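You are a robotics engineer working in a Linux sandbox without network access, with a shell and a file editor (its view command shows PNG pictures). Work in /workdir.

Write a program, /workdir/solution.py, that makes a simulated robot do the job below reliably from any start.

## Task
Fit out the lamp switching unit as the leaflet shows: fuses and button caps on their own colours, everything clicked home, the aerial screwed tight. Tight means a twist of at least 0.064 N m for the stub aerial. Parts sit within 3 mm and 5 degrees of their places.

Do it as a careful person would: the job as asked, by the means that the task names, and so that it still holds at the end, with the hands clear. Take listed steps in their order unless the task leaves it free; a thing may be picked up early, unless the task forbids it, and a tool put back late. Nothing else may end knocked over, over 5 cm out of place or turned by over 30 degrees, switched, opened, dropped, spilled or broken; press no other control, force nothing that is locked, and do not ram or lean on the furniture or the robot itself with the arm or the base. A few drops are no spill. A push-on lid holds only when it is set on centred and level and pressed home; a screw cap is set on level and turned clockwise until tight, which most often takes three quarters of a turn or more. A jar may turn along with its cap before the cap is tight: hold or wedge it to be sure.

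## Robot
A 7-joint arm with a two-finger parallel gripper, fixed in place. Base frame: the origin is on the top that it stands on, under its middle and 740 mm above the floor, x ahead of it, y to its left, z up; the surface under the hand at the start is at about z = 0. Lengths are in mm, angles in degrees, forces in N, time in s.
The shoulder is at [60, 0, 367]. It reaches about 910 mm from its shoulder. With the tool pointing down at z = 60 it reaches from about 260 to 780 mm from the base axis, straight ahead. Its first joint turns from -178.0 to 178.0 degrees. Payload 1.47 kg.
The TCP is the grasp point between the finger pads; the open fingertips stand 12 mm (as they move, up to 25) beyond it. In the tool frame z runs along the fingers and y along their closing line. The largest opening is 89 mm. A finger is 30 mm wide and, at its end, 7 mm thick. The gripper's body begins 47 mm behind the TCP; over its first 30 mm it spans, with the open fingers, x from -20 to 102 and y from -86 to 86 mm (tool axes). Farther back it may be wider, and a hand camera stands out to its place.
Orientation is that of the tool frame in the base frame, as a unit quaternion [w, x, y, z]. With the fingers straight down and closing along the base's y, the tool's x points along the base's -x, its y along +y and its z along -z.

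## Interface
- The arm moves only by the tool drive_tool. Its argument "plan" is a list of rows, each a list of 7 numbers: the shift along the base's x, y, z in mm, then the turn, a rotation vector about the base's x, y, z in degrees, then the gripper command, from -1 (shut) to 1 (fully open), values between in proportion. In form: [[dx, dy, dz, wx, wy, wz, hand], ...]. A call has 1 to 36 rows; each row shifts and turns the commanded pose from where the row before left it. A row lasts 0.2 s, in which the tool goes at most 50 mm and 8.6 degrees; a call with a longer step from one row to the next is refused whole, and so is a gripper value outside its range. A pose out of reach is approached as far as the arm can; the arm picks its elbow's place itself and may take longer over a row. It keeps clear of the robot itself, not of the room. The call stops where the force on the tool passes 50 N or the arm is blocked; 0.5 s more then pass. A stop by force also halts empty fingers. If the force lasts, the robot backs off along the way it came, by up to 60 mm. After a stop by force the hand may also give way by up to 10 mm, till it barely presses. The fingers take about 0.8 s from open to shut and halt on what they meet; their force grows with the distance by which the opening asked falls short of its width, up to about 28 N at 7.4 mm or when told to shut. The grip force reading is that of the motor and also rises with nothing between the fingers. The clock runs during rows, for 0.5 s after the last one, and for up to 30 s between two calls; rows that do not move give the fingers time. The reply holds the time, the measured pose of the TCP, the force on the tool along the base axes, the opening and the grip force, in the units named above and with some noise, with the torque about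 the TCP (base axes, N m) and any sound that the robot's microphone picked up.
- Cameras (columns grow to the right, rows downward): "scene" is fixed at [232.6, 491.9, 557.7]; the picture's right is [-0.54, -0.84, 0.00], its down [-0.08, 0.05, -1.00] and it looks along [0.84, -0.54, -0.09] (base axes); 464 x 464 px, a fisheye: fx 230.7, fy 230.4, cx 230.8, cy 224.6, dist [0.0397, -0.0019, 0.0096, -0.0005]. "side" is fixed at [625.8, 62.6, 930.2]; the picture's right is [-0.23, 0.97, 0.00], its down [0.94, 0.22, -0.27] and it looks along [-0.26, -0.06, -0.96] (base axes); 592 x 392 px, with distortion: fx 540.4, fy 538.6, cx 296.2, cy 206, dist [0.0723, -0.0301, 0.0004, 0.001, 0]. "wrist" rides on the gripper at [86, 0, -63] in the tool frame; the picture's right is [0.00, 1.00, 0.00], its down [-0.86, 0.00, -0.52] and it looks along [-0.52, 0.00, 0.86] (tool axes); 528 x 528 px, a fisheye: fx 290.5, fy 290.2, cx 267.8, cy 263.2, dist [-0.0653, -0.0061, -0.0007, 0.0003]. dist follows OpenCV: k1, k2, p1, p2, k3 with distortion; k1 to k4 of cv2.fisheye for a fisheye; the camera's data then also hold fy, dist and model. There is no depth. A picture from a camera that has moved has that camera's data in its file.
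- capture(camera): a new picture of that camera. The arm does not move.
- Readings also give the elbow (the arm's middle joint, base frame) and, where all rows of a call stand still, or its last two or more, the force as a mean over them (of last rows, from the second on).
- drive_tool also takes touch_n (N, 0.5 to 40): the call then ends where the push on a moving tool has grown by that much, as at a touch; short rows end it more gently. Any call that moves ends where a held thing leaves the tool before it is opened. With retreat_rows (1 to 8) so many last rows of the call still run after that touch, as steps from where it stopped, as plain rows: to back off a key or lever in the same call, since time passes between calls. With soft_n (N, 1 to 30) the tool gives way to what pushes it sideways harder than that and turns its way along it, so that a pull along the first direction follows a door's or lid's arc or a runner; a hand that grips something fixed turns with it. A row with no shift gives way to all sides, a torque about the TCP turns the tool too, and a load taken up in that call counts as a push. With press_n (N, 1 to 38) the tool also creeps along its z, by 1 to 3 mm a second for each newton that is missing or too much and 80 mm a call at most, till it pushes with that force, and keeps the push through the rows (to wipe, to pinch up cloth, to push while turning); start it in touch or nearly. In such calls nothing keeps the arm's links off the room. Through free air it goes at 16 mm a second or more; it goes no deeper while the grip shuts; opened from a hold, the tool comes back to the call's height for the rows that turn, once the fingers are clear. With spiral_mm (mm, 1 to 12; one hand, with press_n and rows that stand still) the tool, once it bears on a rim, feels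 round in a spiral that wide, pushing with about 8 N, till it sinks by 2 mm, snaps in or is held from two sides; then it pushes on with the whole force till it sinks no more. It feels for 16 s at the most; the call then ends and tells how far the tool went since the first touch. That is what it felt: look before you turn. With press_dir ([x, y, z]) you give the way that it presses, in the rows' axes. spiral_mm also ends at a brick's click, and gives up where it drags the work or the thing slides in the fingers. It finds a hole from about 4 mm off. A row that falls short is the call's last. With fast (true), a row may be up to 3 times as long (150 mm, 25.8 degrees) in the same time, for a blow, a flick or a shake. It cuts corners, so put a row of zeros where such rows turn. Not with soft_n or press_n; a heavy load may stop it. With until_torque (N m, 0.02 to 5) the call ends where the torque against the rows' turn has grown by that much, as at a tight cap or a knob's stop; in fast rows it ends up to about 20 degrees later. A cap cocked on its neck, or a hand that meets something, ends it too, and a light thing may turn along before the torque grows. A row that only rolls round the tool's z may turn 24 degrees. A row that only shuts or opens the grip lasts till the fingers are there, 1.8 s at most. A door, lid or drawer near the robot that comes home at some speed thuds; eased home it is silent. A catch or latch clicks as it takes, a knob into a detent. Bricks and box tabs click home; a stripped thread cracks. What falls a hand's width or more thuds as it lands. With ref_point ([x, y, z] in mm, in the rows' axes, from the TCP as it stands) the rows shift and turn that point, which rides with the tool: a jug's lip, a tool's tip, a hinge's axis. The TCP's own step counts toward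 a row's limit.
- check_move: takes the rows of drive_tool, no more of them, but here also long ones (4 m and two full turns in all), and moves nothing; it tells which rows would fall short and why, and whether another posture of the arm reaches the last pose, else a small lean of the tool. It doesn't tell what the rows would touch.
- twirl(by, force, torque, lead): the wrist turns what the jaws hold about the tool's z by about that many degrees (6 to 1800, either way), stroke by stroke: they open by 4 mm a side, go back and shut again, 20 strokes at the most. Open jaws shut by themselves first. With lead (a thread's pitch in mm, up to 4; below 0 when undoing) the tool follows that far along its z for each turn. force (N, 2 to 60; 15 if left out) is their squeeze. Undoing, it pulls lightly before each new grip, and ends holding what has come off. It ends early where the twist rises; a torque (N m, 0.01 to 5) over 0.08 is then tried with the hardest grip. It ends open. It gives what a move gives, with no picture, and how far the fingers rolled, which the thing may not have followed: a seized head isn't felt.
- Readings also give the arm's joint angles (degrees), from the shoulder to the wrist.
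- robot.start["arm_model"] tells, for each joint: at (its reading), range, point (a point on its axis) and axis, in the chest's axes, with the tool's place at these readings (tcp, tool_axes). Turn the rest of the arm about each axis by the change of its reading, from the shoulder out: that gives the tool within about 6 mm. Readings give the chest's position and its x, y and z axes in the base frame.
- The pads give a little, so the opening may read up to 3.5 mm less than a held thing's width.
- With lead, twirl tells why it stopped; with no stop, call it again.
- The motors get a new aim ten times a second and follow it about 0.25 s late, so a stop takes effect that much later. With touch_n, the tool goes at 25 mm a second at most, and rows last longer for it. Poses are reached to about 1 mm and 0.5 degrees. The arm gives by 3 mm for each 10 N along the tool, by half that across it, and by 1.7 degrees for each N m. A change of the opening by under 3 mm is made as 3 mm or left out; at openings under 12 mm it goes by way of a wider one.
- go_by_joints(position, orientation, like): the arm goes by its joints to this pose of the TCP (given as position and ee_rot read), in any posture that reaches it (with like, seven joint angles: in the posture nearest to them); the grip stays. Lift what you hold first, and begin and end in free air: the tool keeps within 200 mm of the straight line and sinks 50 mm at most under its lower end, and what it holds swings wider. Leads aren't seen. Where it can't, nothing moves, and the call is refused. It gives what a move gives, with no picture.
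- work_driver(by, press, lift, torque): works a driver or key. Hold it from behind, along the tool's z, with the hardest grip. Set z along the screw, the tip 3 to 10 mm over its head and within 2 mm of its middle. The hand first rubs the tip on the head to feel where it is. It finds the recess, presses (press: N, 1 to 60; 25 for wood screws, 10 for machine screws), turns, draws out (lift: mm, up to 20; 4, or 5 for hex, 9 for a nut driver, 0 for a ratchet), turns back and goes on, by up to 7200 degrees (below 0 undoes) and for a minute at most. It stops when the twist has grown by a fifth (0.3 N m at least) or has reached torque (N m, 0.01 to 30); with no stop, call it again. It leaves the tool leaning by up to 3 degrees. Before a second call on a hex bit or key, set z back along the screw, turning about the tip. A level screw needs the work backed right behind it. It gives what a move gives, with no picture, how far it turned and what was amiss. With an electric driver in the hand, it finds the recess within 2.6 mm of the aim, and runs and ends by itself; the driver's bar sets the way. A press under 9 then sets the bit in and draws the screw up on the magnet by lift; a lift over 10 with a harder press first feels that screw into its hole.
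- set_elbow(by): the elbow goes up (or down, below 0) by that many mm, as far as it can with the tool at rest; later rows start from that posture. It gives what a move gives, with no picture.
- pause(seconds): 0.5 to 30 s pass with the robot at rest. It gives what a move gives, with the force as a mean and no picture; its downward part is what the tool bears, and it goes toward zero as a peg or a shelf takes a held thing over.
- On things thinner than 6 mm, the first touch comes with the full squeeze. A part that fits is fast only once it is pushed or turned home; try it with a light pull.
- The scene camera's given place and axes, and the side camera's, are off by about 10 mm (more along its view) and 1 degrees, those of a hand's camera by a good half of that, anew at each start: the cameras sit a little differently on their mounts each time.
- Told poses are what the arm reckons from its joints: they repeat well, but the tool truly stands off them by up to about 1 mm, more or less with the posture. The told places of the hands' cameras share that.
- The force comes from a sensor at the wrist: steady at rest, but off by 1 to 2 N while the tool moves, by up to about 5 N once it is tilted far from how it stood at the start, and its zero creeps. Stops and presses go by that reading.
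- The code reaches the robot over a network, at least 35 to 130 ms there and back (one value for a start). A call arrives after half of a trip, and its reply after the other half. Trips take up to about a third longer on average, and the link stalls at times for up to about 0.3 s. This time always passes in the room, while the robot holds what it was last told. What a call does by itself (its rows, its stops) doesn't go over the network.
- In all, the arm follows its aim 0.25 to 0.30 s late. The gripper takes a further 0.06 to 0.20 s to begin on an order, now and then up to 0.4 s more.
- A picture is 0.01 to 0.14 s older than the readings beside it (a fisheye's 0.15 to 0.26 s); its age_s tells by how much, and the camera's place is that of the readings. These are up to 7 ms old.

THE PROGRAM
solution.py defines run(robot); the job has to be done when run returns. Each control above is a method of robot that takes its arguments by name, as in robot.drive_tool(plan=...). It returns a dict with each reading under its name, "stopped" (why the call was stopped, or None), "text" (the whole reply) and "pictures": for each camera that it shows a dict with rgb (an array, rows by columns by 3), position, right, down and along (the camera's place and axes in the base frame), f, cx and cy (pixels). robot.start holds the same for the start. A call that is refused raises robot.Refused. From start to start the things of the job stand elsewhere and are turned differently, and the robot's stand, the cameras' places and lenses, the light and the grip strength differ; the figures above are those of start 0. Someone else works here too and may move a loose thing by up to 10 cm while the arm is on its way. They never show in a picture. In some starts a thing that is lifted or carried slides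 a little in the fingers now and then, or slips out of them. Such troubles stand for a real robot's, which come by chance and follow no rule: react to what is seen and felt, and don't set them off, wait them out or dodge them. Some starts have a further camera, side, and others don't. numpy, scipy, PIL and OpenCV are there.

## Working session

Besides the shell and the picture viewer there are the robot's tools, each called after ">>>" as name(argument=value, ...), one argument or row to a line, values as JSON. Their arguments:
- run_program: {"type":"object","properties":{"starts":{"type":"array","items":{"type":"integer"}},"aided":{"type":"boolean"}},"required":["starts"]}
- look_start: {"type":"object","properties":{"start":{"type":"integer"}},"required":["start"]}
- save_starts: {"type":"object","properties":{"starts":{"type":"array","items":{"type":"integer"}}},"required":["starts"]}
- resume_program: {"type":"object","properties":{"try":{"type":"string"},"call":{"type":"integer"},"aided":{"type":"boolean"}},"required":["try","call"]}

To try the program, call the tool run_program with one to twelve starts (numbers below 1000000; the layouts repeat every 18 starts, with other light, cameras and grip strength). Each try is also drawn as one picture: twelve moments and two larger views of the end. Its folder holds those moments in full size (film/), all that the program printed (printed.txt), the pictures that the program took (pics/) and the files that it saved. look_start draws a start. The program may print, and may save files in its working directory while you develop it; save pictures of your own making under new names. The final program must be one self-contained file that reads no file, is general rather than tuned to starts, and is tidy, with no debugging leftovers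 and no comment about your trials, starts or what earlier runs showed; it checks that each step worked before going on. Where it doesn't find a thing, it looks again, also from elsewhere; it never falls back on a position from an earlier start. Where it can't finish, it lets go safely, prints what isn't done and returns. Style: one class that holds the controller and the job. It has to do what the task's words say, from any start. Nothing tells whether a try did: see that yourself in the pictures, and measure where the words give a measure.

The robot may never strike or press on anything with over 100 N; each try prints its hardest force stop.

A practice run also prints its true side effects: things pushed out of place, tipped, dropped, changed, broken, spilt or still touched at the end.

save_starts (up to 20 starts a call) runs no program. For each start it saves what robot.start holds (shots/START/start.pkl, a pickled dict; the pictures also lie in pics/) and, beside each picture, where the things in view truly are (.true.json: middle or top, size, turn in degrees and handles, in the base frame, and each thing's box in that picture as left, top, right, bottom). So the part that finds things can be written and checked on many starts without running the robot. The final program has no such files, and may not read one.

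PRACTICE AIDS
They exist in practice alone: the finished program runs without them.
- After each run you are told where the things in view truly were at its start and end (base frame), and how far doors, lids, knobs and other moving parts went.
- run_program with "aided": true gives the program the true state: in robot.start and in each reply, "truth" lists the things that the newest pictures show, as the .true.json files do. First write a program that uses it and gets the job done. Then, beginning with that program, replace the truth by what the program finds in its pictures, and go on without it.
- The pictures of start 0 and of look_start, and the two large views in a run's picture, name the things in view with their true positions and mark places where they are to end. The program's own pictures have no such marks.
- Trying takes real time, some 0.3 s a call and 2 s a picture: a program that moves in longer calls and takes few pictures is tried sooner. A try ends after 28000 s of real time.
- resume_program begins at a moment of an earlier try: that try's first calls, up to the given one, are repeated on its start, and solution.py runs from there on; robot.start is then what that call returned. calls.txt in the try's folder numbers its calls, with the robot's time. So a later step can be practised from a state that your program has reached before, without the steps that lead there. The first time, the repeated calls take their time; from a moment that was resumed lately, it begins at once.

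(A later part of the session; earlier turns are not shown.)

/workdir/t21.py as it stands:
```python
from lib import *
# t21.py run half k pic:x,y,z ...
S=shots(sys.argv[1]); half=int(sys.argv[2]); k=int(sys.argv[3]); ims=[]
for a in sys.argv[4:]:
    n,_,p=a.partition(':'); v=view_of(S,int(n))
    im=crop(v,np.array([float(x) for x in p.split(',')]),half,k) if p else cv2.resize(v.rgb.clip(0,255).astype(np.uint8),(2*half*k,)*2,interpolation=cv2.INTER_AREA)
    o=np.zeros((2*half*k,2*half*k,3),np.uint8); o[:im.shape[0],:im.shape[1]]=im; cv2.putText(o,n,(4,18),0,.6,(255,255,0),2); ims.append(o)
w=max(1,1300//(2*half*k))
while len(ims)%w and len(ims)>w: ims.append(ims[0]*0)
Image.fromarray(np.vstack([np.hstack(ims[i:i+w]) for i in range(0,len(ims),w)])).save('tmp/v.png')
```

```bash
cd /workdir && cat src/d_find.py
```

```text
# ---------------------------------------------------------------- finding things by colour

AKIN = dict.fromkeys(('yellow', 'brass', 'orange'), ('yellow', 'brass', 'orange'))
RESTS = dict(fuse=[spin(X, 90), spin(Y, 90), spin(X, 180), np.eye(3)],
             cap=[np.eye(3), spin(X, 90), spin(X, 180)],
             relay=[spin(X, 90), np.eye(3), spin(Y, 90), spin(X, 180)],
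             radio=[np.eye(3), spin(X, 180), spin(Y, 75), spin(Y, -75)],
             aerial=[spin(X, 94), np.eye(3)], rack=[np.eye(3)])


def chroma_of(rgb):
    total = rgb.sum(-1) + 15
    return ((rgb[..., 0] - rgb[..., 1]) / total,
            (rgb[..., 2] - (rgb[..., 0] + rgb[..., 1]) / 2) / total, total)


def colour_balance(pictures):
    """Gains that give the bench top, the commonest bluish colour in view, its usual hue."""
    rgb = np.vstack([cv2.blur(np.asarray(p, np.float32), (3, 3))[::3, ::3].reshape(-1, 3)
                     for p in pictures])
    chroma, usual = np.stack(chroma_of(rgb)[:2], 1), chroma_of(PALETTE[TABLE])[:2]
    cells, index, counts = np.unique(np.round(chroma / 0.015), axis=0, return_inverse=True,
                                     return_counts=True)
    peak = np.argmax(counts * np.exp(-0.5 * (length(cells * 0.015 - usual) / 0.05) ** 2))
    near = length(chroma - chroma[index.ravel() == peak].mean(0)) < 0.025
    gains = PALETTE[TABLE] / np.median(rgb[near], 0)
    return (gains / gains.mean()).astype(np.float32)


def read_colours(view, balance):
    """Balance a view and work out how well each pixel suits each material."""
    view.rgb = view.raw * balance
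    red, blue, total = chroma_of(cv2.GaussianBlur(view.rgb, (0, 0), 0.7))
    misses = []
    for _, (a, b), (c, d), scatter, _ in LOOKS.values():
        share = (((red - a) * (c - a) + (blue - b) * (d - b)) / ((c - a) ** 2 + (d - b) ** 2)).clip(0, 1)
        misses.append(((red - a - share * (c - a)) ** 2 + (blue - b - share * (d - b)) ** 2)
                      / scatter ** 2)
    bench = total[misses[TABLE] < 2]
    level = float(np.median(bench)) if len(bench) > 3000 else 343.0
    view.rgb *= 343 / level
    light = np.log(total / level)
    view.suits = np.array([np.exp(-0.5 * (miss + ((light - light.clip(*look[4])) / 0.2) ** 2))
                           for miss, look in zip(misses, LOOKS.values())], np.float16)
    view.floor = view.suits[TABLE]


def forget(view, hiding):
    """Start explaining a view afresh, knowing only what hides the bench."""
    grid = np.dstack(np.indices(view.floor.shape)[::-1])
    view.rays = rays_through(view, grid[::2, ::2].reshape(-1, 2) + 0.5).astype(np.float32)
    view.open = in_frame(view, grid, 2)
    view.open[int(view.centre[1] + 0.53 * view.focal[1]):] = False
    view.ground = view.floor.copy()
    explain(view, [view.hand, Record(form=STAND, frame=np.eye(4))] + hiding)


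def explain(view, things):
    """Take the pixels that known things account for out of the search for new ones."""
    seen = cast(things, view.camera[:3, 3], view.rays)[1].reshape(view.open[::2, ::2].shape)
    for material in set(np.unique(seen)) - {TABLE}:
        covered = cv2.resize(cv2.dilate((seen == material).astype(np.uint8), np.ones((3, 3))),
                             view.open.shape[::-1], interpolation=cv2.INTER_NEAREST) > 0
        if material in (FINGER, OTHER):
            view.open &= ~covered
        else:
            view.ground[covered] = np.maximum(view.ground[covered], view.suits[material][covered])


def pixels_of(view, points):
    """Row and column of the pixels that show the points, and whether the view is open there."""
    pixels = project(view, points)
    columns, rows = np.moveaxis(np.round(pixels).astype(int), -1, 0)
    where = rows.clip(0, view.open.shape[0] - 1), columns.clip(0, view.open.shape[1] - 1)
    return where, view.open[where] & in_frame(view, pixels)


def likeness(views, form, frames, thinning=1):
    """For each frame: the pixels' net vote for the shape lying so, their count, the share seen."""
    keep = np.flatnonzero(form.materials[form.owner] != OTHER)[::thinning]
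    points, materials = carry(frames, form.points[keep]), form.materials[form.owner[keep]]
    outward = form.outward[keep] @ frames[:, :3, :3].swapaxes(1, 2)
    votes, count, whole = np.zeros((3, len(frames)))
    for view in views:
        sights = view.camera[:3, 3] - points
        sizes = ((outward * sights).sum(-1).clip(0) / length(sights) ** 3
                 * form.areas[keep] * thinning * view.focal.prod())
        where, shown = pixels_of(view, points)
        odds = view.suits[(materials,) + where] - np.maximum(view.ground[where], 0.25)
        votes += (sizes * shown * odds).sum(1)
        count += (sizes * shown).sum(1)
        whole += sizes.sum(1)
    return votes, count + 1e-6, count / (whole + 1e-6)


def agreement(views, thing):
    votes, count, _ = likeness(views, thing.form, thing.frame[None], 2)
    return votes[0] / count[0]


def is_plain(part, least):
    """Whether a part's colours and outlines, taken together, bear out where it is thought to be."""
    return part.match + part.support > least and min(part.match, part.support) > 0.1


def climb(score, frame, pivot, spread, rounds=4, axes=np.eye(3)):
    """Improve a frame by trying ever smaller shifts and turns along the given axes."""
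    random = np.random.default_rng(0)
    for scale in 0.55 ** np.arange(rounds):
        steps = random.normal(size=(50, 6)) * spread * scale
        steps[0] = 0
        about = pose(axes, carry(frame, pivot))
        moves = np.tile(np.eye(4), (len(steps), 1, 1))
        moves[:, :3, :3], moves[:, :3, 3] = spin(steps[:, 3:]), steps[:, :3]
        frames = about @ moves @ inverse(about) @ frame
        scores = score(frames)
        frame = frames[scores.argmax()]
    return scores.max(), frame


def broad(mask, cells):
    """The parts of a mask that are at least so many cells wide."""
    return cv2.morphologyEx(mask.astype(np.uint8), cv2.MORPH_OPEN, np.ones((cells, cells)))


def blobs(view, colour, least, most):
    """Pixels at the middles of unexplained patches of a colour, within a range of sizes in mm2."""
    mask = (view.suits[MATERIALS.index(colour)] - view.ground > 0.35) & view.open
    _, _, stats, middles = cv2.connectedComponentsWithStats(mask.astype(np.uint8))
    places, eye = on_plane(view, middles[1:], 5), view.camera[:3, 3]
    areas = stats[1:, 4] * length(places - eye) ** 2 / view.focal.prod()
    return middles[1:][(areas > least) & (areas < most) & (stats[1:, 4] > 7)
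                       & (length(places - eye) < 800) & (length(places) < 1000)]


def surround(views, place, radius):
    """The share of a ring round a place that is bench top or otherwise accounted for."""
    ring = place + radius * toward(np.arange(0, 360, 10)[:, None])
    looks = [(view,) + pixels_of(view, ring) for view in views]
    return 1 - (sum(((view.ground[where] < 0.25) & shown).sum() for view, where, shown in looks)
                / max(12, sum(shown.sum() for _, _, shown in looks)))


def views_of(views, place, most=3):
    showing = [view for view in views if pixels_of(view, place)[1]]
    return sorted(showing, key=lambda view: length(view.camera[:3, 3] - place))[:most]


def resting(form, axes, support=0.0):
    """The frame of a shape that lies turned so on a level support, its origin over zero."""
    return pose(axes, Z * (support - (form.corners @ axes[2]).min()))


def heart_of(form, colour):
    """The middle of those surfaces of a shape that have a colour."""
    own = form.materials[form.owner] == MATERIALS.index(colour)
    return np.average(form.points[own], 0, form.areas[own])


def lay(views, pixel, kind, colour, supports, spread):
    """The ways for a part to lie so that its colour shows at a pixel of the first view.

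    There is one for each side that it may rest on, the likeliest first.
    """
    def score(frames):
        return likeness(views, form, frames, 2)[0]

    def best_on(axes, support):
        frames = yaws @ resting(form, axes, support)
        hearts = carry(frames, heart[None])[:, 0]
        frames[:, :3, 3] += on_plane(views[0], pixel, hearts[0, 2]) - hearts
        return climb(score, frames[score(frames).argmax()], heart, spread, 3 + 2 * (max(spread) > 8))

    form = part_shape(kind, colour)
    heart, yaws = heart_of(form, colour), pose_stack(spin(Z * np.arange(0, 360, 15)[:, None]))
    found = []
    for axes in RESTS[kind]:
        votes, frame = max((best_on(axes, support) for support in supports), key=itemgetter(0))
        found.append(Record(kind=kind, colour=colour, form=form, frame=frame, views=views,
                            votes=votes - 0.08 * abs(votes) * bool(found)))
    return sorted(found, key=lambda part: -part.votes)


def pose_stack(axes):
    frames = np.tile(np.eye(4), (len(axes), 1, 1))
    frames[:, :3, :3] = axes
    return frames


def find_parts(views, kinds, supports, wanted=lambda place: True):
    """Parts in unexplained patches; where readings compete for a patch, the best one gets it."""
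    guesses = []
    for kind, colour in kinds:
        sizes, radius, slide = ((500, 6000), 90, 12) if kind == 'rack' else ((20, 1800), 42, 2.5)
        seeds = [(view, pixel, on_plane(view, pixel, 7)) for view in views
                 for pixel in blobs(view, colour, *sizes)]
        done = []
        for view, pixel, place in sorted(seeds, key=lambda s: length(s[0].camera[:3, 3] - s[2])):
            if any(length(place - other) < 18 for other in done) or not wanted(place):
                continue
            showing = [view] + [other for other in views_of(views, place) if other is not view][:2]
            if surround(showing, place, radius) > 0.6:
                done.append(place)
                guesses += lay(showing, pixel, kind, colour, supports(place),
                               (slide, slide, 0, 0, 0, 7))[:1]
    found = []
    for guess in sorted(guesses, key=lambda guess: -guess.votes):
        votes, count, _ = likeness(guess.views, guess.form, guess.frame[None])
        guess.match = votes[0] / count[0]
        if guess.match > 0.15 and votes[0] > max(10, 0.5 * guess.votes):
            found.append(guess)
            for view in views:
                explain(view, [guess])
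    return found


def find_unit(views, form):
    """The frame at which the unit best suits the large green patches, and how well."""
    yaws = pose_stack(spin(Z * np.arange(0, 360, 12)[:, None]))
    shifts = [(x, y, 0) for x in range(-60, 61, 20) for y in range(-60, 61, 20)]
    places = [on_plane(view, pixel, BOARD) for view in views
              for pixel in blobs(view, 'green', 4000, 50000)]
    best, done = (0.0, None), []
    for place in places:
        if any(length(place - other) < 50 for other in done):
            continue
        done.append(place)
        showing = views_of(views, place)
        frames = np.vstack([pose(place=place * [1, 1, 0] + shift) @ yaws for shift in shifts])
        for first in frames[np.argsort(-likeness(showing, form, frames, 13)[0])[:3]]:
            for axes in (np.eye(3), spin(Z, 180)):
                _, frame = climb(lambda tried: likeness(showing, form, tried, 3)[0],
                                 first @ pose(axes), 0 * Z, [8, 8, 0, 0, 0, 4])
                votes, count, seen = likeness(showing, form, frame[None])
                match = votes[0] / count[0] * min(1, seen[0] / 0.5)
                best = max(best, (match, frame), key=itemgetter(0))
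    return best


def on_leaflet(places):
    """Points of the leaflet's face, from how far across it and up from its foot they lie."""
    return LEAFLET_FOOT + np.array(list(places), float) @ [X, LEAFLET_SLOPE]


def in_front(view, frames):
    """Whether the camera is on the printed side of the leaflet at each frame."""
    sights = view.camera[:3, 3] - carry(frames, LEAFLET_FOOT[None])[:, 0]
    return (sights * (frames[:, :3, :3] @ np.cross(X, LEAFLET_SLOPE))).sum(1) > 20


def find_leaflet(views, wanted=lambda frame: True):
    """The frame at which the leaflet's white margin and green drawings show best, and how well."""
    margin = [(x, 0) for x in np.linspace(-195, 195, 14)]
    margin += [(x, up) for x in (-210, 210) for up in np.linspace(10, 250, 9)]
    sides = np.repeat(np.eye(3), [14, 9, 9], 0)
    probes = [on_leaflet(margin + step * sides @ [(0, 1), (1, 0), (-1, 0)]) for step in (16, -16)]
    probes.append(on_leaflet((x + aside, up) for x, up in DRAWINGS for aside in (-20, 0, 20)))
    tints = [[cv2.blur(view.suits[MATERIALS.index(material)].astype(np.float32), (size, size))
              for material, size in (('grey', 3), ('green', 7))] for view in views]

    def score(frames):
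        edges = ink = 0
        for view, (white, green) in zip(views, tints):
            (inner, shown), (outer, also), (drawn, too) = (
                pixels_of(view, carry(frames, points)) for points in probes)
            paper = np.maximum(white[inner], green[inner])
            votes = paper * (0.3 + view.floor[outer]) - view.floor[inner] - 0.3
            edges = edges + (votes * shown * also) @ sides * in_front(view, frames)[:, None]
            ink = ink + ((green[drawn].clip(0, 0.4) - 0.1) * too).sum(1) * in_front(view, frames)
        return np.minimum(edges.sum(1) + 2 * edges.min(1) + 5 * ink, 15 * ink)

    frames = []
    for view in views:
        bench = broad(view.floor > 0.3, 5)
        for contour in cv2.findContours(bench, cv2.RETR_LIST, cv2.CHAIN_APPROX_NONE)[0]:
            if len(contour) > 150:
                rim = on_plane(view, contour[::5, 0].astype(float), 0)
                for place, run in zip(rim, np.roll(rim, 4, 0) - np.roll(rim, -4, 0)):
                    frames += [pose(spin(Z, bearing(side * run)), place) @ pose(place=-LEAFLET_FOOT)
                               for side in (-1, 1) if 200 < length(place) < 1100]
    frames = np.array(list(filter(wanted, frames)))
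    if not len(frames):
        return 0.0, None
    return max((climb(score, first, LEAFLET_FOOT, [12, 12, 0, 0, 0, 3], 5)
                for first in frames[np.argsort(-score(frames))[:8]]), key=itemgetter(0))


def leaflet_misfit(view, frame):
    """How many points show bench where the leaflet should be, or paper just off its foot."""
    face = on_leaflet(itertools.product(range(-190, 191, 20), (22, 45, 70)))
    before = [(x, -ahead, 0) for x in range(-190, 191, 20) for ahead in (115, 135)]
    beside = on_leaflet(itertools.product((-270, -250, -230, 230, 250, 270), (10, 20, 30)))
    misfit = 0
    for points, material in ((face, 'table'), (before, 'white'), (beside, 'white')):
        points = carry(frame, points)
        where, shown = pixels_of(view, points)
        shown &= length(points - view.camera[:3, 3]) < 550
        misfit += (shown & (view.suits[MATERIALS.index(material)][where] > 0.5)).sum()
    return misfit * in_front(view, frame[None])[0]


def refit_leaflet(views, leaflet):
    face = Record(form=LEAFLET_FACE, frame=leaflet.frame)
    refine(views, face, [], [10, 10, 0.01, 0.01, 0.01, 3], (10, 6, 3))
    leaflet.frame = face.frame


def showing(view, part, others):
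    """The share of a part's unhidden surface that has its own colour in a view."""
    form, eye = part.form, view.camera[:3, 3]
    sights = carry(part.frame, form.points) - eye
    sizes = -(form.outward @ part.frame[:3, :3].T * unit_length(sights)).sum(1) * form.areas
    unhidden = cast([part, view.hand] + others, eye, unit_length(sights))[0] > length(sights) - 0.1
    sizes = sizes.clip(0) * unhidden
    suits = view.suits[(form.materials[form.owner],) + pixels_of(view, eye + sights)[0]]
    return sizes @ suits / (sizes.sum() + 1)


def standing_height(view, seat, home, unit):
    """How far above its home a part shows in its socket, or None if it isn't there."""
    fit, best = FITS[seat.kind], (0.15, None)
    for rise in np.arange(0, fit.mouth - fit.home + 1, 2):
        part = Record(form=seat.form, frame=shifted(home, rise * Z))
        support = refine([view], part, [unit], [0.15, 0.15, 2, 0.5, 0.5, 0.3], (3, 2, 2))
        score = support * showing(view, part, [unit])
        if score > best[0]:
            best = score, float((part.frame - home)[2, 3])
    return best[1]
```

```bash
cd /workdir && python t21.py 037_start66 130 2 63 64 66 68 70 72 76 84 86 87; sed -n 118,124p runs/037_start66/log.txt | cut -c1-260;  sed -n 160,185p runs/037_start66/log.txt | cut -c1-200
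```

```text
      push 1.2:0.0 2.3:0.9 3.3:2.9 3.6:3.5 4.2:5.6 4.5:7.0 4.9:9.7 6.1:10.9 6.4:12.4 6.6:13.2 7.0:15.2 9.9:10.0 10.2:12.1 10.2:16.0 side [-0.  -0.9] F [-0.9 -1.8]
      in: tool-mouth [-0.2 -0.5 -7.2] unit z 0.0 fast True
      pic61 unit True sup0.76 agree0.39 [-0.1 -0.   0.2] 0.17
#502 t789/835 gauge pic61 blue relay rise -0.4 fast True ['0.88*0.50', '0.69*0.46', '0.35*0.37', '0.38*0.37', '0.41*0.28'] [('relay', [321.0, -176.0, 26.0], 133.0, 0)]
      pic62 stock: redrad[ 186.2 -356.6    6. ] up[0. 0. 1.] m0.47 s0.91 | blurel[ 160.5 -254.8   10.5] up[0. 1. 0.] m0.38 s0.89
#507 t795/840 FOUND blurel[ 160.5 -254.8   10.5] up[0. 1. 0.] m0.38 s0.89  [('relay', [161.0, -256.0, 11.0], 73.0, 90)]
#510 t801/846 pick pic63 blurel[ 160.3 -255.1   10.5] up[0. 1. 0.] m0.12 s0.58 CARRY tot1.0 [ 172. -259.   29.] h-17 t-24 gap40 q [-55.  12.  -1. 148. -22.  42. -20.]
blue relay: the place to put it down is taken
      pic87 unit True sup0.76 agree0.43 [0.1 0.5 0.1] -0.06
#607 t1013/1151 follow unit True [ 354.2 -257.4  -46.9]
#618 t1035/1177 put down blurel[270.  280.   10.5] up[-0.  1.  0.] m1.00 s1.00
      pic89 stock: blurel[269.4 291.4  10.5] up[ 0.  1. -0.] m0.44 s0.97
#623 t1042/1184 FOUND blurel[269.4 291.4  10.5] up[ 0.  1. -0.] m0.44 s0.97  [('relay', [270.0, 292.0, 11.0], 0.0, 90)]
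#628 t1049/1192 pick pic90 blurel[269.2 291.4  10.5] up[-0.  1.  0.] m0.55 s0.83 direct tot3.4 [269. 269.  29.] h89 t53 gap40 q [ -3.  46.   1. 160. -72. -56. -32.]
      trace [0.1 -0.2 4.1]g40.0F[0. -0. 1.] [0.3 0. -1.9]g40.0F[1. -0. 1.] [0.4 0.1 0.2]g40.0F[0. -0. 1.] [0.2 -0.1 1.2]g40.0F[0. -0. 0.] [-0.4 -0.7 1.2]g28.0F[1. -0. 1.] [-0. -0.4 8.6]g28.0F[0. -0. 0
      gap 28.0 hold-planned [-0. -0. -0.] [ 0.3 -0.   0.6]
blue relay: the arm has no clear way to it
      pic91 unit True sup0.80 agree0.31 [-0.1 -0.8  0.4] 0.17
#643 t1080/1228 follow unit True [ 353.5 -257.9  -46.7]
      pic92 unit True sup0.78 agree0.37 [-0.7  0.1 -0.2] -0.17
      pic93 unit True sup0.72 agree0.31 [-0.  -0.1  0.2] 0.02
      inhand sup0.69 shift [0.3 0.3] True mid [ 360.2 -217.8   41.8] moved [0.  0.  0.3] [('relay', [361.0, -217.0, 42.0], 133.0, 0)]
#648 t1086/1240 insert blue relay [ 347. -230.   57.] h-137 t-37 lean [0.  0.6] short 0 q [-55.  24.   1. 140.  64.  41.  24.]
   #665 drive_tool heard: snap
      push 1.3:0.0 2.4:0.7 3.0:1.8 3.8:3.4 4.7:5.4 4.9:7.1 5.2:8.8 6.1:10.1 6.5:11.6 6.6:12.4 7.4:14.0 7.5:14.3 10.1:10.2 10.6:13.4 side [-0.1 -0.9] F [-0.  -1.8]
      in: tool-mouth [ 0.2 -0.4 -7.7] unit z 0.5 fast True
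      pic94 unit True sup0.74 agree0.36 [ 0.2  0.2 -0.1] 0.02
#675 t1120/1301 gauge pic94 blue relay rise -1.1 fast True ['0.70*0.57', '0.43*0.53', '0.28*0.45', '0.18*0.38', '0.36*0.35'] [('relay', [361.0, -218.0, 26.0], 133.0, 0)]
      pic95 stock: blurel[216.9 -37.   10.5] up[0. 1. 0.] m0.35 s0.67
#679 t1126/1307 FOUND blurel[216.9 -37.   10.5] up[0. 1. 0.] m0.35 s0.67  [('relay', [218.0, -37.0, 11.0], 18.0, 90)]
#683 t1134/1316 pick pic96 blurel[218.4 -38.2  10.5] up[0. 1. 0.] m0.43 s0.85 direct tot4.8 [225. -59.  29.] h108 t53 gap40 q [ -76.   26.   26.  143.    9.   63. -164.]
      trace [0.1 0.1 4.1]g40.0F[0. -0. 1.] [-0.  0.2 -2.4]g40.0F[0. -0. 1.] [-0.  0.1 -0.2]g40.0F[0. -1. 0.] [0.1 0.3 0.7]g40.0F[0. -1. 0.] [0.4 -0.6 0.8]g40.0F[0. -1. 0.] [0.4 -0.6 0.9]g28.0F[0. -1. 
      gap 28.0 hold-planned [ 0.   0.1 -0. ] [ 0.2 -0.   0.7]
```

View /workdir/tmp/v.png

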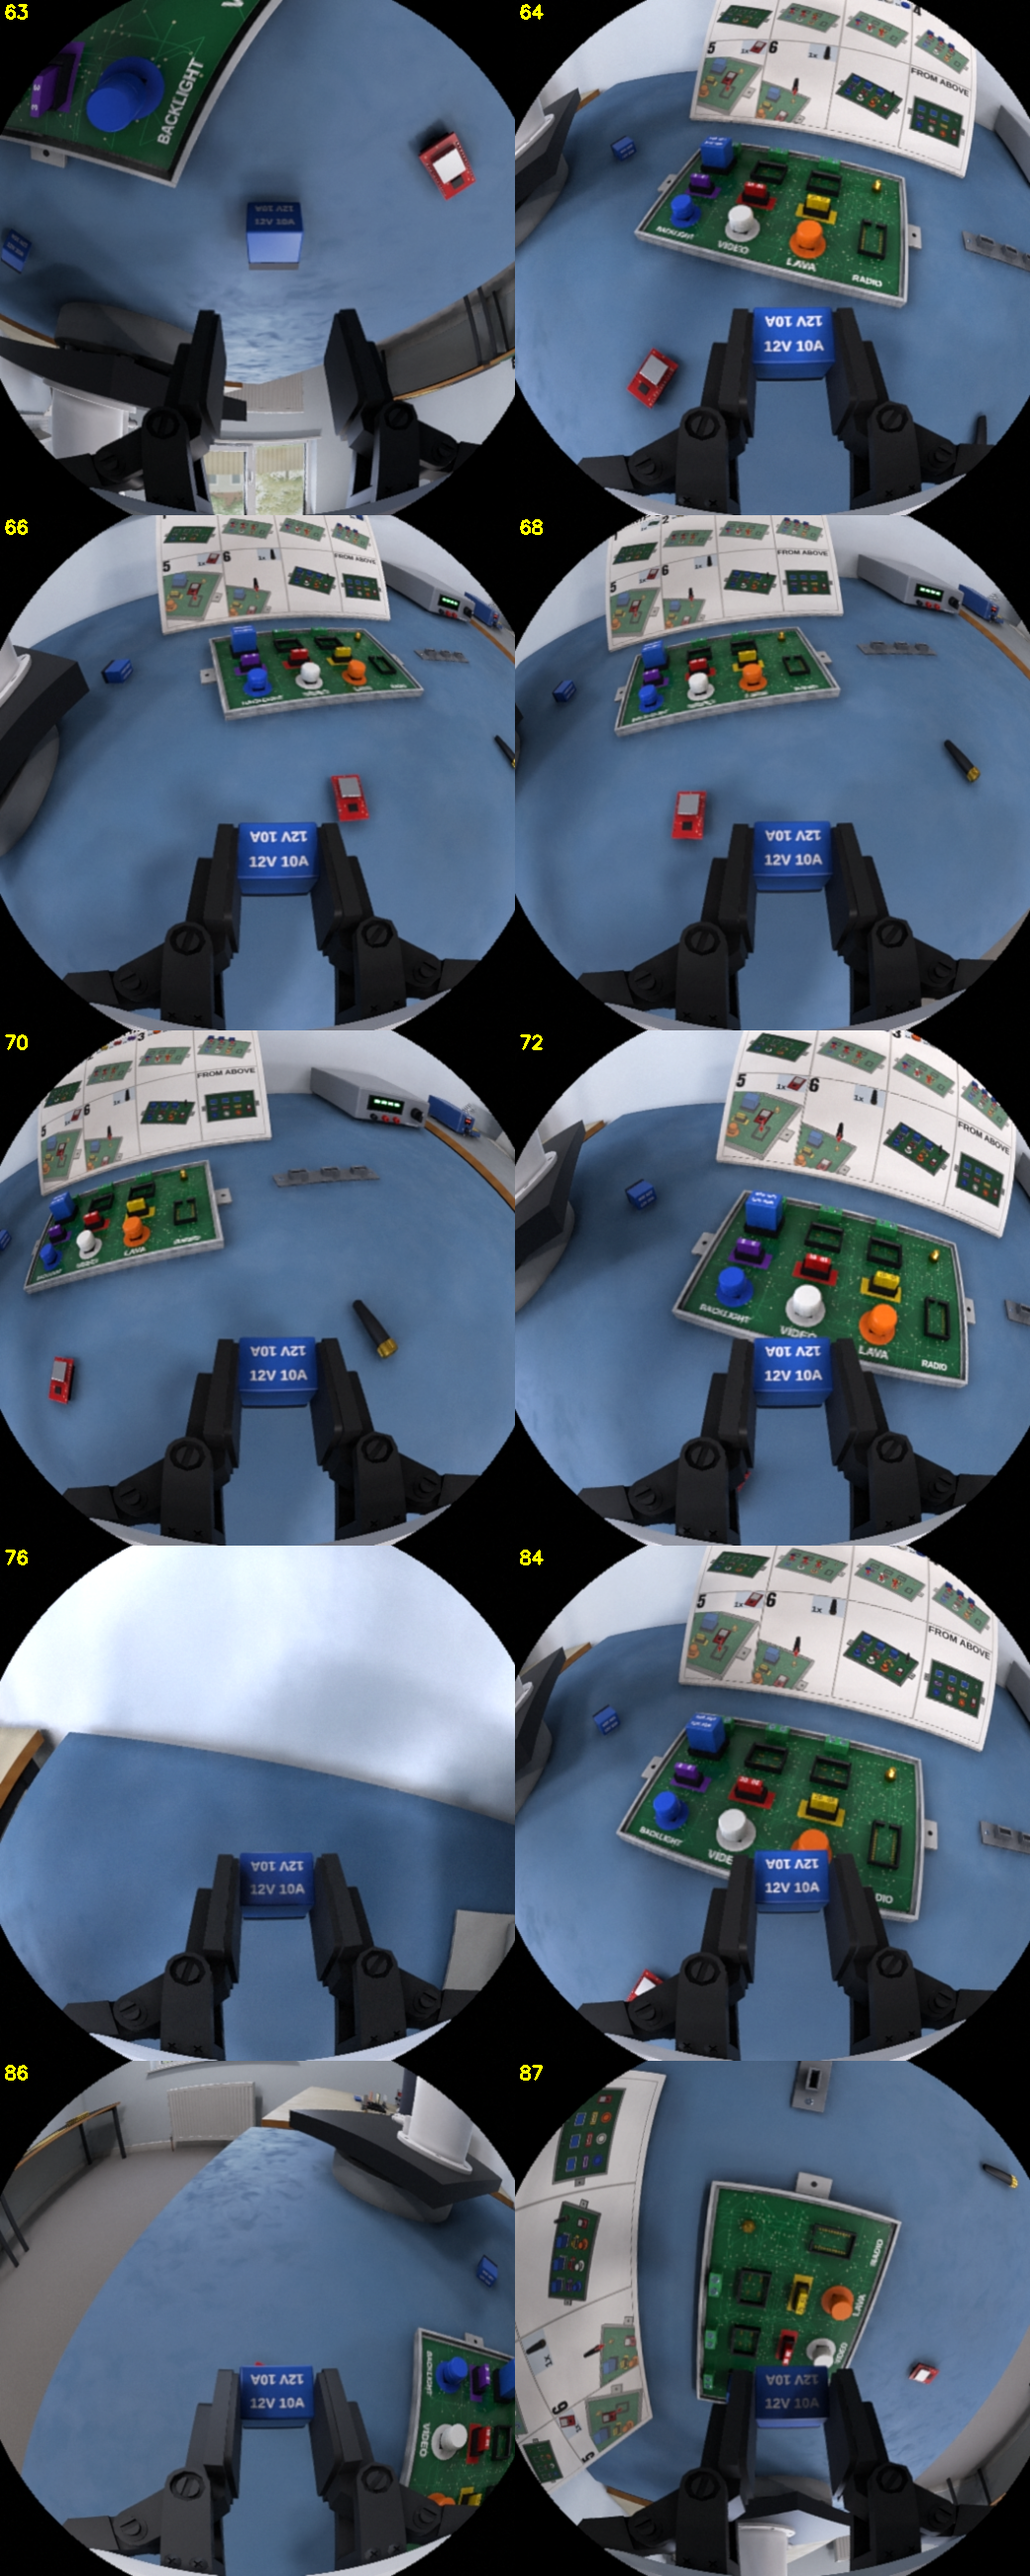

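```bash
cd /workdir && for s in 55 57 62 64; do echo == $s; grep -B2 "did not close\|met something" runs/037_start$s/log.txt | sed 's/trace.*\(\[[^[]*\]g[0-9.]*F\[[^]]*\] \[[^[]*\]g[0-9.]*F\[[^]]*\] \[[^[]*\]g[0-9.]*F\[[^]]*\]\)$/\1/' | cut -c1-200; done
```

```text
== 55
#115 t196/254 pick pic20 redfus[568.9 171.6   2.6] up[-0.  1. -0.] m0.55 s0.56 CARRY tot6.7 [577. 178.  26.] h41 t-0 gap37 q [ 18.  35.   1. 110.  -1.  34. -23.]
      [-0.5 0. -0.4]g36.7F[0. 0. -0.] [-0.4 0. -0.3]g25.2F[0. 0. 0.] [-0.4 0. -0.3]g37.2F[0. 0. -0.]
red fuse: the fingers did not close on it
--
#136 t232/289 pick pic23 redfus[569.4 171.3   2.6] up[ 0.  1. -0.] m0.48 s0.74 CARRY tot5.3 [568. 171.  26.] h-1 t0 gap24 q [ 19.  34.  -1. 113.   0.  34.  18.]
      trace [0.1 0.1 4.1]g24.1F[0. 0. -0.] [0.4 0.3 3.4]g24.1F[-0. 0. 0.]
red fuse: the fingers met something
--
#150 t257/316 pick pic26 redfus[569.9 171.1   2.6] up[0. 1. 0.] m0.49 s0.71 CARRY tot7.0 [558. 178.  26.] h150 t0 gap36 q [  18.   33.    2.  114.   -2.   33. -128.]
      [-0.2 -0. -0.3]g36.1F[0. 0. -0.] [-0.1 -0. -0.2]g22.4F[0. 0. -0.] [-0.1 -0. -0.2]g36.4F[0. 0. -0.]
red fuse: the fingers did not close on it
--
#254 t430/484 pick pic37 yelfus[ 782.8 -216.8    2.6] up[ 0.  1. -0.] m0.61 s0.73 direct tot4.5 [ 779. -195.   25.] h-80 t59 gap31 q [  3.  72.  -3.  57. -68.  63. 122.]
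      [0.1 0.3 0.3]g30.8F[0. -1. -1.] [0.1 0.2 0.4]g0.0F[0. -1. -1.] [0.1 0.2 0.4]g30.8F[0. -1. -1.]
yellow fuse: the fingers did not close on it
== 57
#119 t200/262 pick pic20 redfus[ 648.9 -330.     2.6] up[-0.  1.  0.] m0.56 s0.91 direct tot4.7 [ 630. -340.   25.] h28 t59 gap31 q [ -50.   53.    1.   92.   80.   57. -138.]
      [-0.1 -0.1 1.3]g31.3F[-1. -0. 1.] [-0.2 -0.2 1.2]g0.0F[-1. 0. 0.] [-0.2 -0.2 1.2]g30.8F[-1. 0. 0.]
red fuse: the fingers did not close on it
== 62
#229 t389/496 pick pic36 yelfus[419.6 170.2   2.6] up[0. 1. 0.] m0.35 s0.67 direct tot6.8 [401. 181.  25.] h-30 t59 gap31 q [ 13.  39.  48. 144. -96.  86. 169.]
      [-0.1 -0.6 0.5]g30.7F[-1. -0. -2.] [-0.1 -0.6 0.4]g0.0F[-1. -0. -2.] [-0.1 -0.6 0.4]g30.7F[-1. -0. -2.]
yellow fuse: the fingers did not close on it
--
#656 t1006/1166 pick pic80 blurel[ 273.4 -130.6   10.5] up[ 0.  1. -0.] m0.30 s0.57 CARRY tot0.7 [ 283. -139.   29.] h-41 t-24 gap40 q [-32.  12.  -2. 146.   4.  45.   3.]
      [0.3 -0.  0.1]g40.0F[-0. -0. 1.] [0.4 -0.1 0.3]g35.1F[0. -0. 2.] [0.4 -0.1 0.2]g40.0F[-0. -0. 1.]
blue relay: the fingers did not close on it
== 64
#144 t246/311 pick pic23 redfus[ 350.4 -281.5    2.6] up[-0.  1.  0.] m0.53 s0.74 direct tot4.8 [ 340. -300.   25.] h60 t59 gap31 q [ -74.   46.    1.  102.   39.   82. -157.]
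      [-0.2 0.1 0.7]g31.2F[0. 0. 1.] [-0.2 0.1 0.7]g0.0F[-0. 1. 0.] [-0.2 0.  0.7]g30.8F[0. 1. 1.]
red fuse: the fingers did not close on it
```

```bash
cd /workdir && for s in 54 55 56 57 61 62 64 65 66; do echo == $s; grep -n "^[a-zA-Z]" runs/037_start$s/log.txt | cut -c1-100 | grep -v "is taken"; done
```

```text
== 54
154:red radio: it slipped out of the fingers
== 55
28:red fuse: the fingers did not close on it
35:red fuse: the fingers met something
42:red fuse: the fingers did not close on it
69:yellow fuse: the fingers did not close on it
== 56
132:blue relay: it slipped out of the fingers
== 57
28:red fuse: the fingers did not close on it
== 61
163:blue relay: it does not go into its socket
208:brass aerial: the unit is not where it was
== 62
60:yellow fuse: the fingers did not close on it
130:blue relay: the hand was held up on its way
171:blue relay: the fingers did not close on it
== 64
34:red fuse: the fingers did not close on it
130:blue relay: it is not where it was
149:blue relay: it is not where it was
189:brass aerial: it lies too near something else
194:brass aerial: it lies too near something else
199:brass aerial: it lies too near something else
== 65
30:red fuse: it slipped out of the fingers
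145:blue relay: it has shifted in the fingers
187:red radio: it slipped out of the fingers
189:red radio: the arm was stopped on its way
196:red radio: it is not in its socket
== 66
2:Looking again, as the leaflet has been moved
169:blue relay: the arm has no clear way to it
```

```bash
cd /workdir && (sed -n 64,78p runs/037_start55/log.txt; echo; sed -n 24,38p runs/037_start57/log.txt; echo;  sed -n 56,68p runs/037_start62/log.txt; echo; sed -n 30,42p runs/037_start64/log.txt) | grep -v "unit True" | sed -e 's/  */ /g' | cut -c1-330
```

```text
#245 t414/469 gauge pic35 red fuse rise -0.1 fast True ['0.88*0.73', '0.88*0.73', '0.51*0.72', '0.51*0.72', '0.22*0.51', '0.13*0.31'] [('red fuse', [526.0, 56.0, 17.0], -180.0, 2)]
 pic36 stock: yelfus[ 782.5 -221.2 2.6] up[ 0. 1. -0.] m0.16 s0.81
#249 t421/475 FOUND yelfus[ 782.5 -221.2 2.6] up[ 0. 1. -0.] m0.16 s0.81 [('yellow fuse', [783.0, -222.0, 3.0], -170.0, 90)]
#254 t430/484 pick pic37 yelfus[ 782.8 -216.8 2.6] up[ 0. 1. -0.] m0.61 s0.73 direct tot4.5 [ 779. -195. 25.] h-80 t59 gap31 q [ 3. 72. -3. 57. -68. 63. 122.]
 trace [-0.5 -0. 4.3]g30.8F[0. -1. -1.] [0.5 0.2 3.9]g30.8F[0. -1. -1.] [0.4 0.1 3.8]g30.8F[0. -1. -1.] [-0.6 0.3 3.7]g30.8F[0. -1. -1.] [0.4 0.5 0.6]g31.1F[-0. -1. -0.] [-0.8 -0.4 0.6]g30.8F[0. -0. -0.] [0.1 0.3 0.3]g30.8F[0. -1. -1.] [0.1 0.3 0.3]g30.8F[0. -1. -1.] [0.1 0.2 0.4]g0.0F[0. -1. -1.] [0.1 0.2 0.4]g30.8F[0. -1. -1.]
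yellow fuse: the fingers did not close on it
 pic39 stock: yelfus[ 783.5 -221.7 2.6] up[0. 1. 0.] m0.53 s0.82
#274 t464/510 FOUND yelfus[ 783.5 -221.7 2.6] up[0. 1. 0.] m0.53 s0.82 [('yellow fuse', [784.0, -223.0, 3.0], -170.0, 90)]
#279 t474/519 pick pic40 yelfus[ 784. -221.6 2.6] up[ 0. 1. -0.] m0.54 s0.72 direct tot8.1 [ 780. -200. 25.] h-80 t59 gap31 q [ 3. 72. -2. 56. -67. 64. 121.]
 trace [0.3 0.5 4.4]g30.8F[0. -0. -1.] [0.3 -0.3 3.4]g30.8F[0. -1. -1.] [-0.2 0.7 4.9]g30.8F[0. -1. -1.] [-0.2 -1. 3.5]g30.8F[0. -1. -1.] [0.4 -0.7 0.1]g30.8F[0. -1. 0.] [-0.5 0.4 0.4]g30.8F[0. -1. -0.] [-0. -0. 0.1]g30.8F[0. -1. -1.] [-0.3 0.1 0.2]g30.8F[-0. -1. -1.] [-0.3 0.1 0.4]g18.8F[0. -1. -1.] [-0.1 -0.1 7.3]g18.8F[0. -1.
 gap 18.8 hold-planned [-0. 0.1 -0. ] [0.1 0. 0.2]

 pic19 stock: braaer[ 607.6 -358.1 6. ] up[ 0. 1. -0.1] m0.63 s0.68 | redfus[ 648.6 -329.3 2.6] up[-0. 1. 0.] m0.50 s0.80
#115 t192/254 FOUND redfus[ 648.6 -329.3 2.6] up[-0. 1. 0.] m0.50 s0.80 [('red fuse', [648.0, -331.0, 3.0], -62.0, 90)]
#119 t200/262 pick pic20 redfus[ 648.9 -330. 2.6] up[-0. 1. 0.] m0.56 s0.91 direct tot4.7 [ 630. -340. 25.] h28 t59 gap31 q [ -50. 53. 1. 92. 80. 57. -138.]
 trace [-0.4 -0.5 3.5]g31.3F[-1. 0. 0.] [0.6 0.3 4.4]g31.3F[-1. -0. 0.] [-0.2 0.2 3.5]g31.3F[-0. 0. 1.] [-0.1 0.2 3.6]g31.3F[-0. 0. 1.] [-0.2 -0.2 1.2]g31.3F[-0. 0. 1.] [-0.2 -0.2 1.2]g31.3F[-1. 0. 1.] [-0.1 -0.2 1.3]g31.3F[-1. 0. 1.] [-0.1 -0.1 1.3]g31.3F[-1. -0. 1.] [-0.2 -0.2 1.2]g0.0F[-1. 0. 0.] [-0.2 -0.2 1.2]g30.8F[-1. 0. 
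red fuse: the fingers did not close on it
 pic22 stock: braaer[ 607.1 -359.5 6. ] up[ 0. 1. -0.1] m0.62 s0.68 | redfus[ 685.2 -370.9 2.6] up[-0. 1. 0.] m0.53 s0.76
 pic23 stock: braaer[ 607.1 -359.4 6. ] up[ 0. 1. -0.1] m0.59 s0.76 | redfus[ 684.7 -370.6 2.6] up[-0. 1. 0.] m0.50 s0.76
#140 t234/294 FOUND redfus[ 684.7 -370.6 2.6] up[-0. 1. 0.] m0.50 s0.76 [('red fuse', [685.0, -371.0, 3.0], -63.0, 90)]
#144 t241/303 pick pic24 redfus[ 686.6 -369.4 2.6] up[-0. 1. 0.] m0.53 s0.86 direct tot4.0 [ 667. -379. 25.] h28 t59 gap31 q [ -49. 62. -1. 75. 77. 60. -130.]
 trace [-0.4 0.3 4.1]g30.8F[-1. 0. 1.] [-0.4 0.2 4.2]g30.8F[-1. 0. 1.] [0.7 -0.6 4.2]g30.8F[-1. 0. 0.] [0.2 0.3 4. ]g30.8F[-1. 0. 0.] [0.4 0.2 1.3]g30.8F[-1. 0. 1.] [-0.7 -0. 1.3]g30.8F[-1. 0. 1.] [0.4 0.1 1.3]g30.8F[-1. 0. 1.] [0.5 0.1 1.3]g30.8F[-1. 0. 1.] [-0.5 -0.1 1.4]g18.9F[-1. 0. 0.] [-0.5 -0.1 8.2]g18.9F[-1. 0. 0.]
 gap 18.9 hold-planned [ 0. -0.2 -0. ] [ 0.3 -0. 0.4]

 pic35 stock: yelfus[419.1 169.8 2.6] up[0. 1. 0.] m0.44 s0.81
#223 t378/485 FOUND yelfus[419.1 169.8 2.6] up[0. 1. 0.] m0.44 s0.81 [('yellow fuse', [420.0, 169.0, 3.0], -120.0, 90)]
#229 t389/496 pick pic36 yelfus[419.6 170.2 2.6] up[0. 1. 0.] m0.35 s0.67 direct tot6.8 [401. 181. 25.] h-30 t59 gap31 q [ 13. 39. 48. 144. -96. 86. 169.]
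 trace [0.1 -0.2 3.9]g30.7F[-1. -0. -2.] [0.3 -0.1 4. ]g30.7F[-1. -0. -2.] [0.2 -0.3 4. ]g30.7F[-1. -0. -2.] [-0.4 0.5 3.8]g30.7F[-1. -0. -2.] [-0.4 0.5 0.3]g30.7F[-1. -0. -1.] [-0. -0.4 0.5]g30.7F[-1. 0. -1.] [0.7 0.9 0.6]g30.7F[-1. -0. -1.] [-0.1 -0.6 0.5]g30.7F[-1. -0. -2.] [-0.1 -0.6 0.4]g0.0F[-1. -0. -2.] [-0.1 -0.6 0.4]g30
yellow fuse: the fingers did not close on it
 pic38 stock: yelfus[348.5 129.8 2.6] up[-0. 1. 0.] m0.42 s0.54
 pic39 stock: yelfus[348.3 128.8 2.6] up[-0. 1. -0.] m0.39 s0.53
#256 t433/531 FOUND yelfus[348.5 128.8 2.6] up[-0. 1. 0.] m0.36 s0.64 [('yellow fuse', [349.0, 129.0, 3.0], -121.0, 90)]
#259 t439/538 pick pic41 yelfus[349.5 129.3 2.6] up[-0. 1. 0.] m0.36 s0.88 CARRY tot3.1 [348. 130. 26.] h148 t0 gap31 q [ 18. 6. 6. 160. -2. 14. -123.]
 trace [-0.7 0.3 4.2]g30.7F[-0. -0. 0.] [0.5 0.2 4.4]g30.7F[-1. -0. -0.] [0.5 0.2 4.4]g30.7F[-0. -0. -0.] [-0.6 -0.4 3.1]g30.7F[-0. -0. 0.] [-0.3 -0. -0.7]g30.7F[-1. 0. 0.] [-0.1 -0.2 -0.7]g30.7F[-0. -0. 0.] [-0.2 -0.2 -0.7]g30.7F[-0. -0. 0.] [-0.3 -0.1 0.4]g30.7F[-0. -0. 0.] [-0.3 -0.1 0.4]g18.9F[-1. -0. -0.] [-0.1 0.2 7. ]g18.
 gap 18.9 hold-planned [0. 0.1 0. ] [-0.1 -0. -0.2]

 pic22 stock: redfus[ 349. -280.9 2.6] up[-0. 1. 0.] m0.51 s0.76
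#138 t235/297 FOUND redfus[ 349. -280.9 2.6] up[-0. 1. 0.] m0.51 s0.76 [('red fuse', [350.0, -282.0, 3.0], -30.0, 90)]
#144 t246/311 pick pic23 redfus[ 350.4 -281.5 2.6] up[-0. 1. 0.] m0.53 s0.74 direct tot4.8 [ 340. -300. 25.] h60 t59 gap31 q [ -74. 46. 1. 102. 39. 82. -157.]
 trace [-0.5 0.3 4.1]g30.8F[0. 1. 0.] [0.4 0.3 4.2]g30.8F[0. 1. 0.] [-0.2 0.3 4.1]g30.8F[0. 1. 0.] [-0.2 0.4 4. ]g30.8F[0. 0. 0.] [-0.3 0. 0.6]g31.2F[-1. 0. 1.] [-0.2 0.1 0.7]g31.2F[0. 0. 1.] [-0.2 0.1 0.7]g0.0F[-0. 1. 0.] [-0.2 0. 0.7]g30.8F[0. 1. 1.]
red fuse: the fingers did not close on it
 pic25 stock: redfus[ 362.3 -364.1 2.6] up[ 0. 1. -0.] m0.50 s0.65
 pic26 stock: redfus[ 361.7 -363.7 2.6] up[-0. 1. -0.] m0.54 s0.81
#162 t277/339 FOUND redfus[ 361.7 -363.7 2.6] up[-0. 1. -0.] m0.54 s0.81 [('red fuse', [361.0, -365.0, 3.0], -33.0, 90)]
#166 t285/346 pick pic27 redfus[ 361.1 -365.4 2.6] up[-0. 1. -0.] m0.52 s0.71 direct tot4.2 [ 349. -384. 25.] h57 t59 gap31 q [ -77. 58. 1. 79. 38. 91. -150.]
 trace [-0.3 -0.4 3.9]g30.8F[-0. 0. 0.] [-0.1 -0.4 4. ]g30.8F[0. 0. 0.] [0.1 0.7 4.1]g30.8F[-0. 0. 0.] [0. -0.1 3.9]g30.8F[0. 0. 0.] [0.9 -0.3 0.4]g30.8F[-0. 0. 1.] [-0.4 -0.1 0.3]g30.8F[-0. 0. 1.] [0. -0.2 0.5]g30.8F[0. 0. 1.] [-0.1 0. 0.6]g30.8F[0. 0. 0.] [0. -0.1 0.6]g18.8F[0. 1. 0.] [0.1 0.1 8. ]g18.8F[-0. 1. 0.]
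 gap 18.8 hold-planned [-0. 0.2 0. ] [0.2 0. 0. ]
```

```bash
cd /workdir && f() { sed -n $2,$3p runs/037_start$1/log.txt | grep -v "unit True\|trace" | sed -e 's/  */ /g' | cut -c1-260; echo; }; f 61 148 172; f 61 200 214; f 62 122 136; f 65 178 204
```

```text
#616 t928/1024 FOUND blurel[ 380.6 -168.5 10.5] up[-0. 1. -0.] m0.50 s0.88 [('relay', [382.0, -169.0, 11.0], -60.0, 90)]
#623 t937/1034 pick pic68 blurel[ 380.6 -169.3 10.5] up[-0. 1. -0.] m0.50 s0.84 direct tot2.7 [ 361. -181. 29.] h31 t53 gap40 q [ -78. 48. -1. 133. -108. -54. -2.]
 gap 28.1 hold-planned [ 0. -0.1 -0. ] [-0.5 -0. 0.1]
 inhand sup0.28 shift [-0.1 0.5] True mid [ 442.8 -288.8 43.4] moved [-0. -0. 0.4] [('relay', [440.0, -285.0, 42.0], -136.0, 9)]
#643 t971/1071 insert blue relay [ 456. -302. 56.] h-46 t-37 lean [0. 0.6] short 0 q [-40. 58. 1. 73. 4. 85. 5.]
 push 1.9:0.5 3.1:0.8 3.2:3.4 3.3:5.4 3.4:7.6 3.4:9.2 side [ 0.1 -0.5] F [-0.7 0.8]
 push 1.9:0.5 2.8:0.4 3.3:3.4 3.3:5.8 3.4:7.8 3.4:9.4 side [ 0.2 -0.5] F [0.4 1. ]
 push 0.8:-0.1 2.3:-0.1 3.1:-0.2 3.3:3.8 3.4:6.1 3.4:6.0 3.5:8.3 3.5:9.8 side [ 0. -0.6] F [-1. -0.]
 push 0.8:0.1 1.8:1.8 2.0:3.2 2.7:3.9 2.7:5.5 2.8:7.4 2.9:9.3 2.8:11.1 2.9:12.9 3.0:14.7 2.9:16.4 3.0:18.3 3.0:20.0 3.0:20.0 3.0:21.4 side [ 1.4 -1.2] F [-0.1 -2.4]
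 push 1.5:0.1 2.1:0.9 3.4:2.1 3.4:4.6 3.4:6.4 3.4:8.1 3.4:8.1 3.6:12.4 side [-0.9 -0.9] F [-0.2 0.2]
 push 1.5:0.5 2.5:0.3 2.8:4.9 2.8:4.9 2.8:7.0 3.1:9.4 side [ 0.1 -0.3] F [1. 1.6]
 push 1.0:0.4 2.4:0.5 4.2:0.9 4.4:3.1 4.4:4.6 4.5:6.8 4.6:9.2 side [ 0.7 -0.7] F [0.3 0.4]
blue relay: it does not go into its socket
#779 t1148/1352 put down blurel[ 220. -330. 17.5] up[ 0. -0. 1.] m1.00 s1.00
 pic73 stock: blurel[ 213.3 -323.3 17.5] up[0. 0. 1.] m0.29 s0.89
#783 t1152/1357 FOUND blurel[ 213.3 -323.3 17.5] up[0. 0. 1.] m0.29 s0.89 [('relay', [215.0, -324.0, 18.0], -150.0, 0)]
#786 t1156/1362 pick pic74 blurel[ 213.9 -323.2 17.5] up[0. 0. 1.] m0.21 s0.93 direct tot0.9 [ 214. -323. 47.] h-60 t-0 gap40 q [-61. 8. -3. 152. 2. 19. -6.]
 gap 28.1 hold-planned [-0. -0.2 0. ] [ 0.1 0. -0. ]

#914 t1350/1619 put down braaer[ 380. -170. 7.] up[0. 1. 0.] m1.00 s1.00
 pic86 stock: braaer[ 376.5 -170.6 6. ] up[-0. 1. -0.1] m0.51 s0.70
#918 t1356/1626 FOUND braaer[ 376.5 -170.6 6. ] up[-0. 1. -0.1] m0.51 s0.70 [('stub aerial', [378.0, -171.0, 6.0], -160.0, 94)]
#924 t1366/1636 pick pic87 braaer[ 375.6 -170.7 6. ] up[-0. 1. -0.1] m0.61 s0.71 direct tot5.4 [ 373. -167. 28.] h-61 t57 gap25 q [ 58. 28. -49. 161. -114. 37. -170.]
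 gap 12.8 hold-planned [ 0. 0.4 -0. ] [-0.3 -0. 0.1]
 pic89 unit False sup0.43 agree0.29 [-0. 0. 0.] 0.00
brass aerial: the unit is not where it was
 inhand sup0.72 shift [ 0.1 -1.4] True mid [ 472.9 -242. 57.8] moved [-0.1 0. -1.1] [('stub aerial', [473.0, -241.0, 55.0], -43.0, 1)]
#948 t1404/1682 insert brass aerial [ 493. -254. 53.] h-31 t-37 lean [-0.2 0.6] short 3.1 q [-31. 60. 1. 71. -1. 86. 1.]

 push 0.9:0.0 3.0:0.0 4.1:0.1 5.2:-0.1 7.5:0.0 7.9:1.0 8.1:5.6 8.2:7.1 8.1:6.3 9.1:9.1 9.1:10.7 9.1:13.0 9.2:12.7 9.2:14.5 side [-0.3 0.3] F [-3.5 0.1]
 in: tool-mouth [-0.2 0.2 -6.1] unit z 0.9 fast True
#489 t763/871 gauge pic62 orange cap rise -0.4 fast True ['0.86*0.79', '0.86*0.79', '0.86*0.79', '0.25*0.60'] [('orange button cap', [418.0, -328.0, 21.0], 13.0, 0)]
 pic63 stock: blurel[ 273.5 -130.8 10.5] up[ 0. 1. -0.] m0.35 s0.61 | blurel[255.9 -62.6 10.5] up[-0. 1. -0.] m0.38 s0.93
#492 t767/874 FOUND blurel[ 273.5 -130.8 10.5] up[ 0. 1. -0.] m0.35 s0.61 [('relay', [274.0, -137.0, 11.0], 138.0, 90)]
#495 t772/880 pick pic64 blurel[ 273.6 -131. 10.5] up[ 0. 1. -0.] m0.28 s0.58 CARRY tot0.7 [ 283. -140. 29.] h-42 t-24 gap40 q [-36. 12. 1. 147. 4. 45. 4.]
blue relay: the hand was held up on its way
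 pic66 stock: blurel[238.6 2.9 10.5] up[ 0. 1. -0.] m0.47 s0.87 | blurel[256.1 -62.4 10.5] up[-0. 1. -0.] m0.44 s0.88
#504 t784/890 FOUND blurel[238.6 2.9 10.5] up[ 0. 1. -0.] m0.47 s0.87 [('relay', [239.0, 2.0, 11.0], -1.0, 90)]
#510 t793/898 pick pic67 blurel[238.4 2.6 10.5] up[0. 1. 0.] m0.60 s0.83 direct tot4.8 [238. -20. 29.] h89 t53 gap40 q [ -58. 49. -2. 129. -147. -55. -1.]

 pic80 stock: redrad[ 556. -431.3 6. ] up[ 0. -0. 1.] m0.40 s0.87
#665 t1025/1135 FOUND redrad[ 556. -431.3 6. ] up[ 0. -0. 1.] m0.40 s0.87 [('radio board', [556.0, -431.0, 6.0], 23.0, 0)]
#668 t1029/1142 pick pic81 redrad[ 556.2 -431.8 6. ] up[ 0. -0. 1.] m0.16 s0.56 direct tot2.7 [ 556. -432. 27.] h24 t0 gap52 q [-41. 54. 1. 76. -1. 50. -63.]
 gap 40.0 hold-planned [-0. -0.2 0. ] [ 0.2 -0. 0.7]
 inhand sup0.44 shift [ 0.4 -1.8] True mid [ 450.3 -106.1 26. ] moved [1.2 1.2 0. ] [('radio board', [450.0, -106.0, 24.0], 46.0, 0)]
#685 t1055/1168 insert red radio [ 448. -108. 42.] h46 t0 lean [ 0. -0.] short 0 q [-16. 25. 1. 141. -0. 14. -61.]
red radio: it slipped out of the fingers
 #689 go_by_joints heard: thud | stopped: the held thing left the tool; the commanded pose is now the measured one
red radio: the arm was stopped on its way
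#691 t1063/1180 PRESS red radio
#695 t1069/1188 gauge pic86 red radio rise None fast False ['0.28*0.00', '0.28*0.00', '0.28*0.00', '0.28*0.00'] []
red radio: it is not in its socket
 pic88 stock: braaer[ 518.9 -300.1 6. ] up[ 0. 1. -0.1] m0.47 s0.92 | redrad[382.4 98.3 6. ] up[0. 0. 1.] m0.24 s0.90
#700 t1077/1197 search pic88 [ 502. -123. 168.] h-14 t-0
 pic89 stock: redrad[381.6 97.9 6. ] up[0. 0. 1.] m0.40 s0.91
#702 t1079/1201 FOUND redrad[381.6 97.9 6. ] up[0. 0. 1.] m0.40 s0.91 [('radio board', [382.0, 98.0, 6.0], -46.0, 0)]
#705 t1084/1207 pick pic90 redrad[381.9 98.6 6. ] up[0. 0. 1.] m0.39 s0.83 direct tot3.3 [382. 99. 27.] h-45 t0 gap52 q [ 20. 9. -2. 156. 1. 15. 62.]
```

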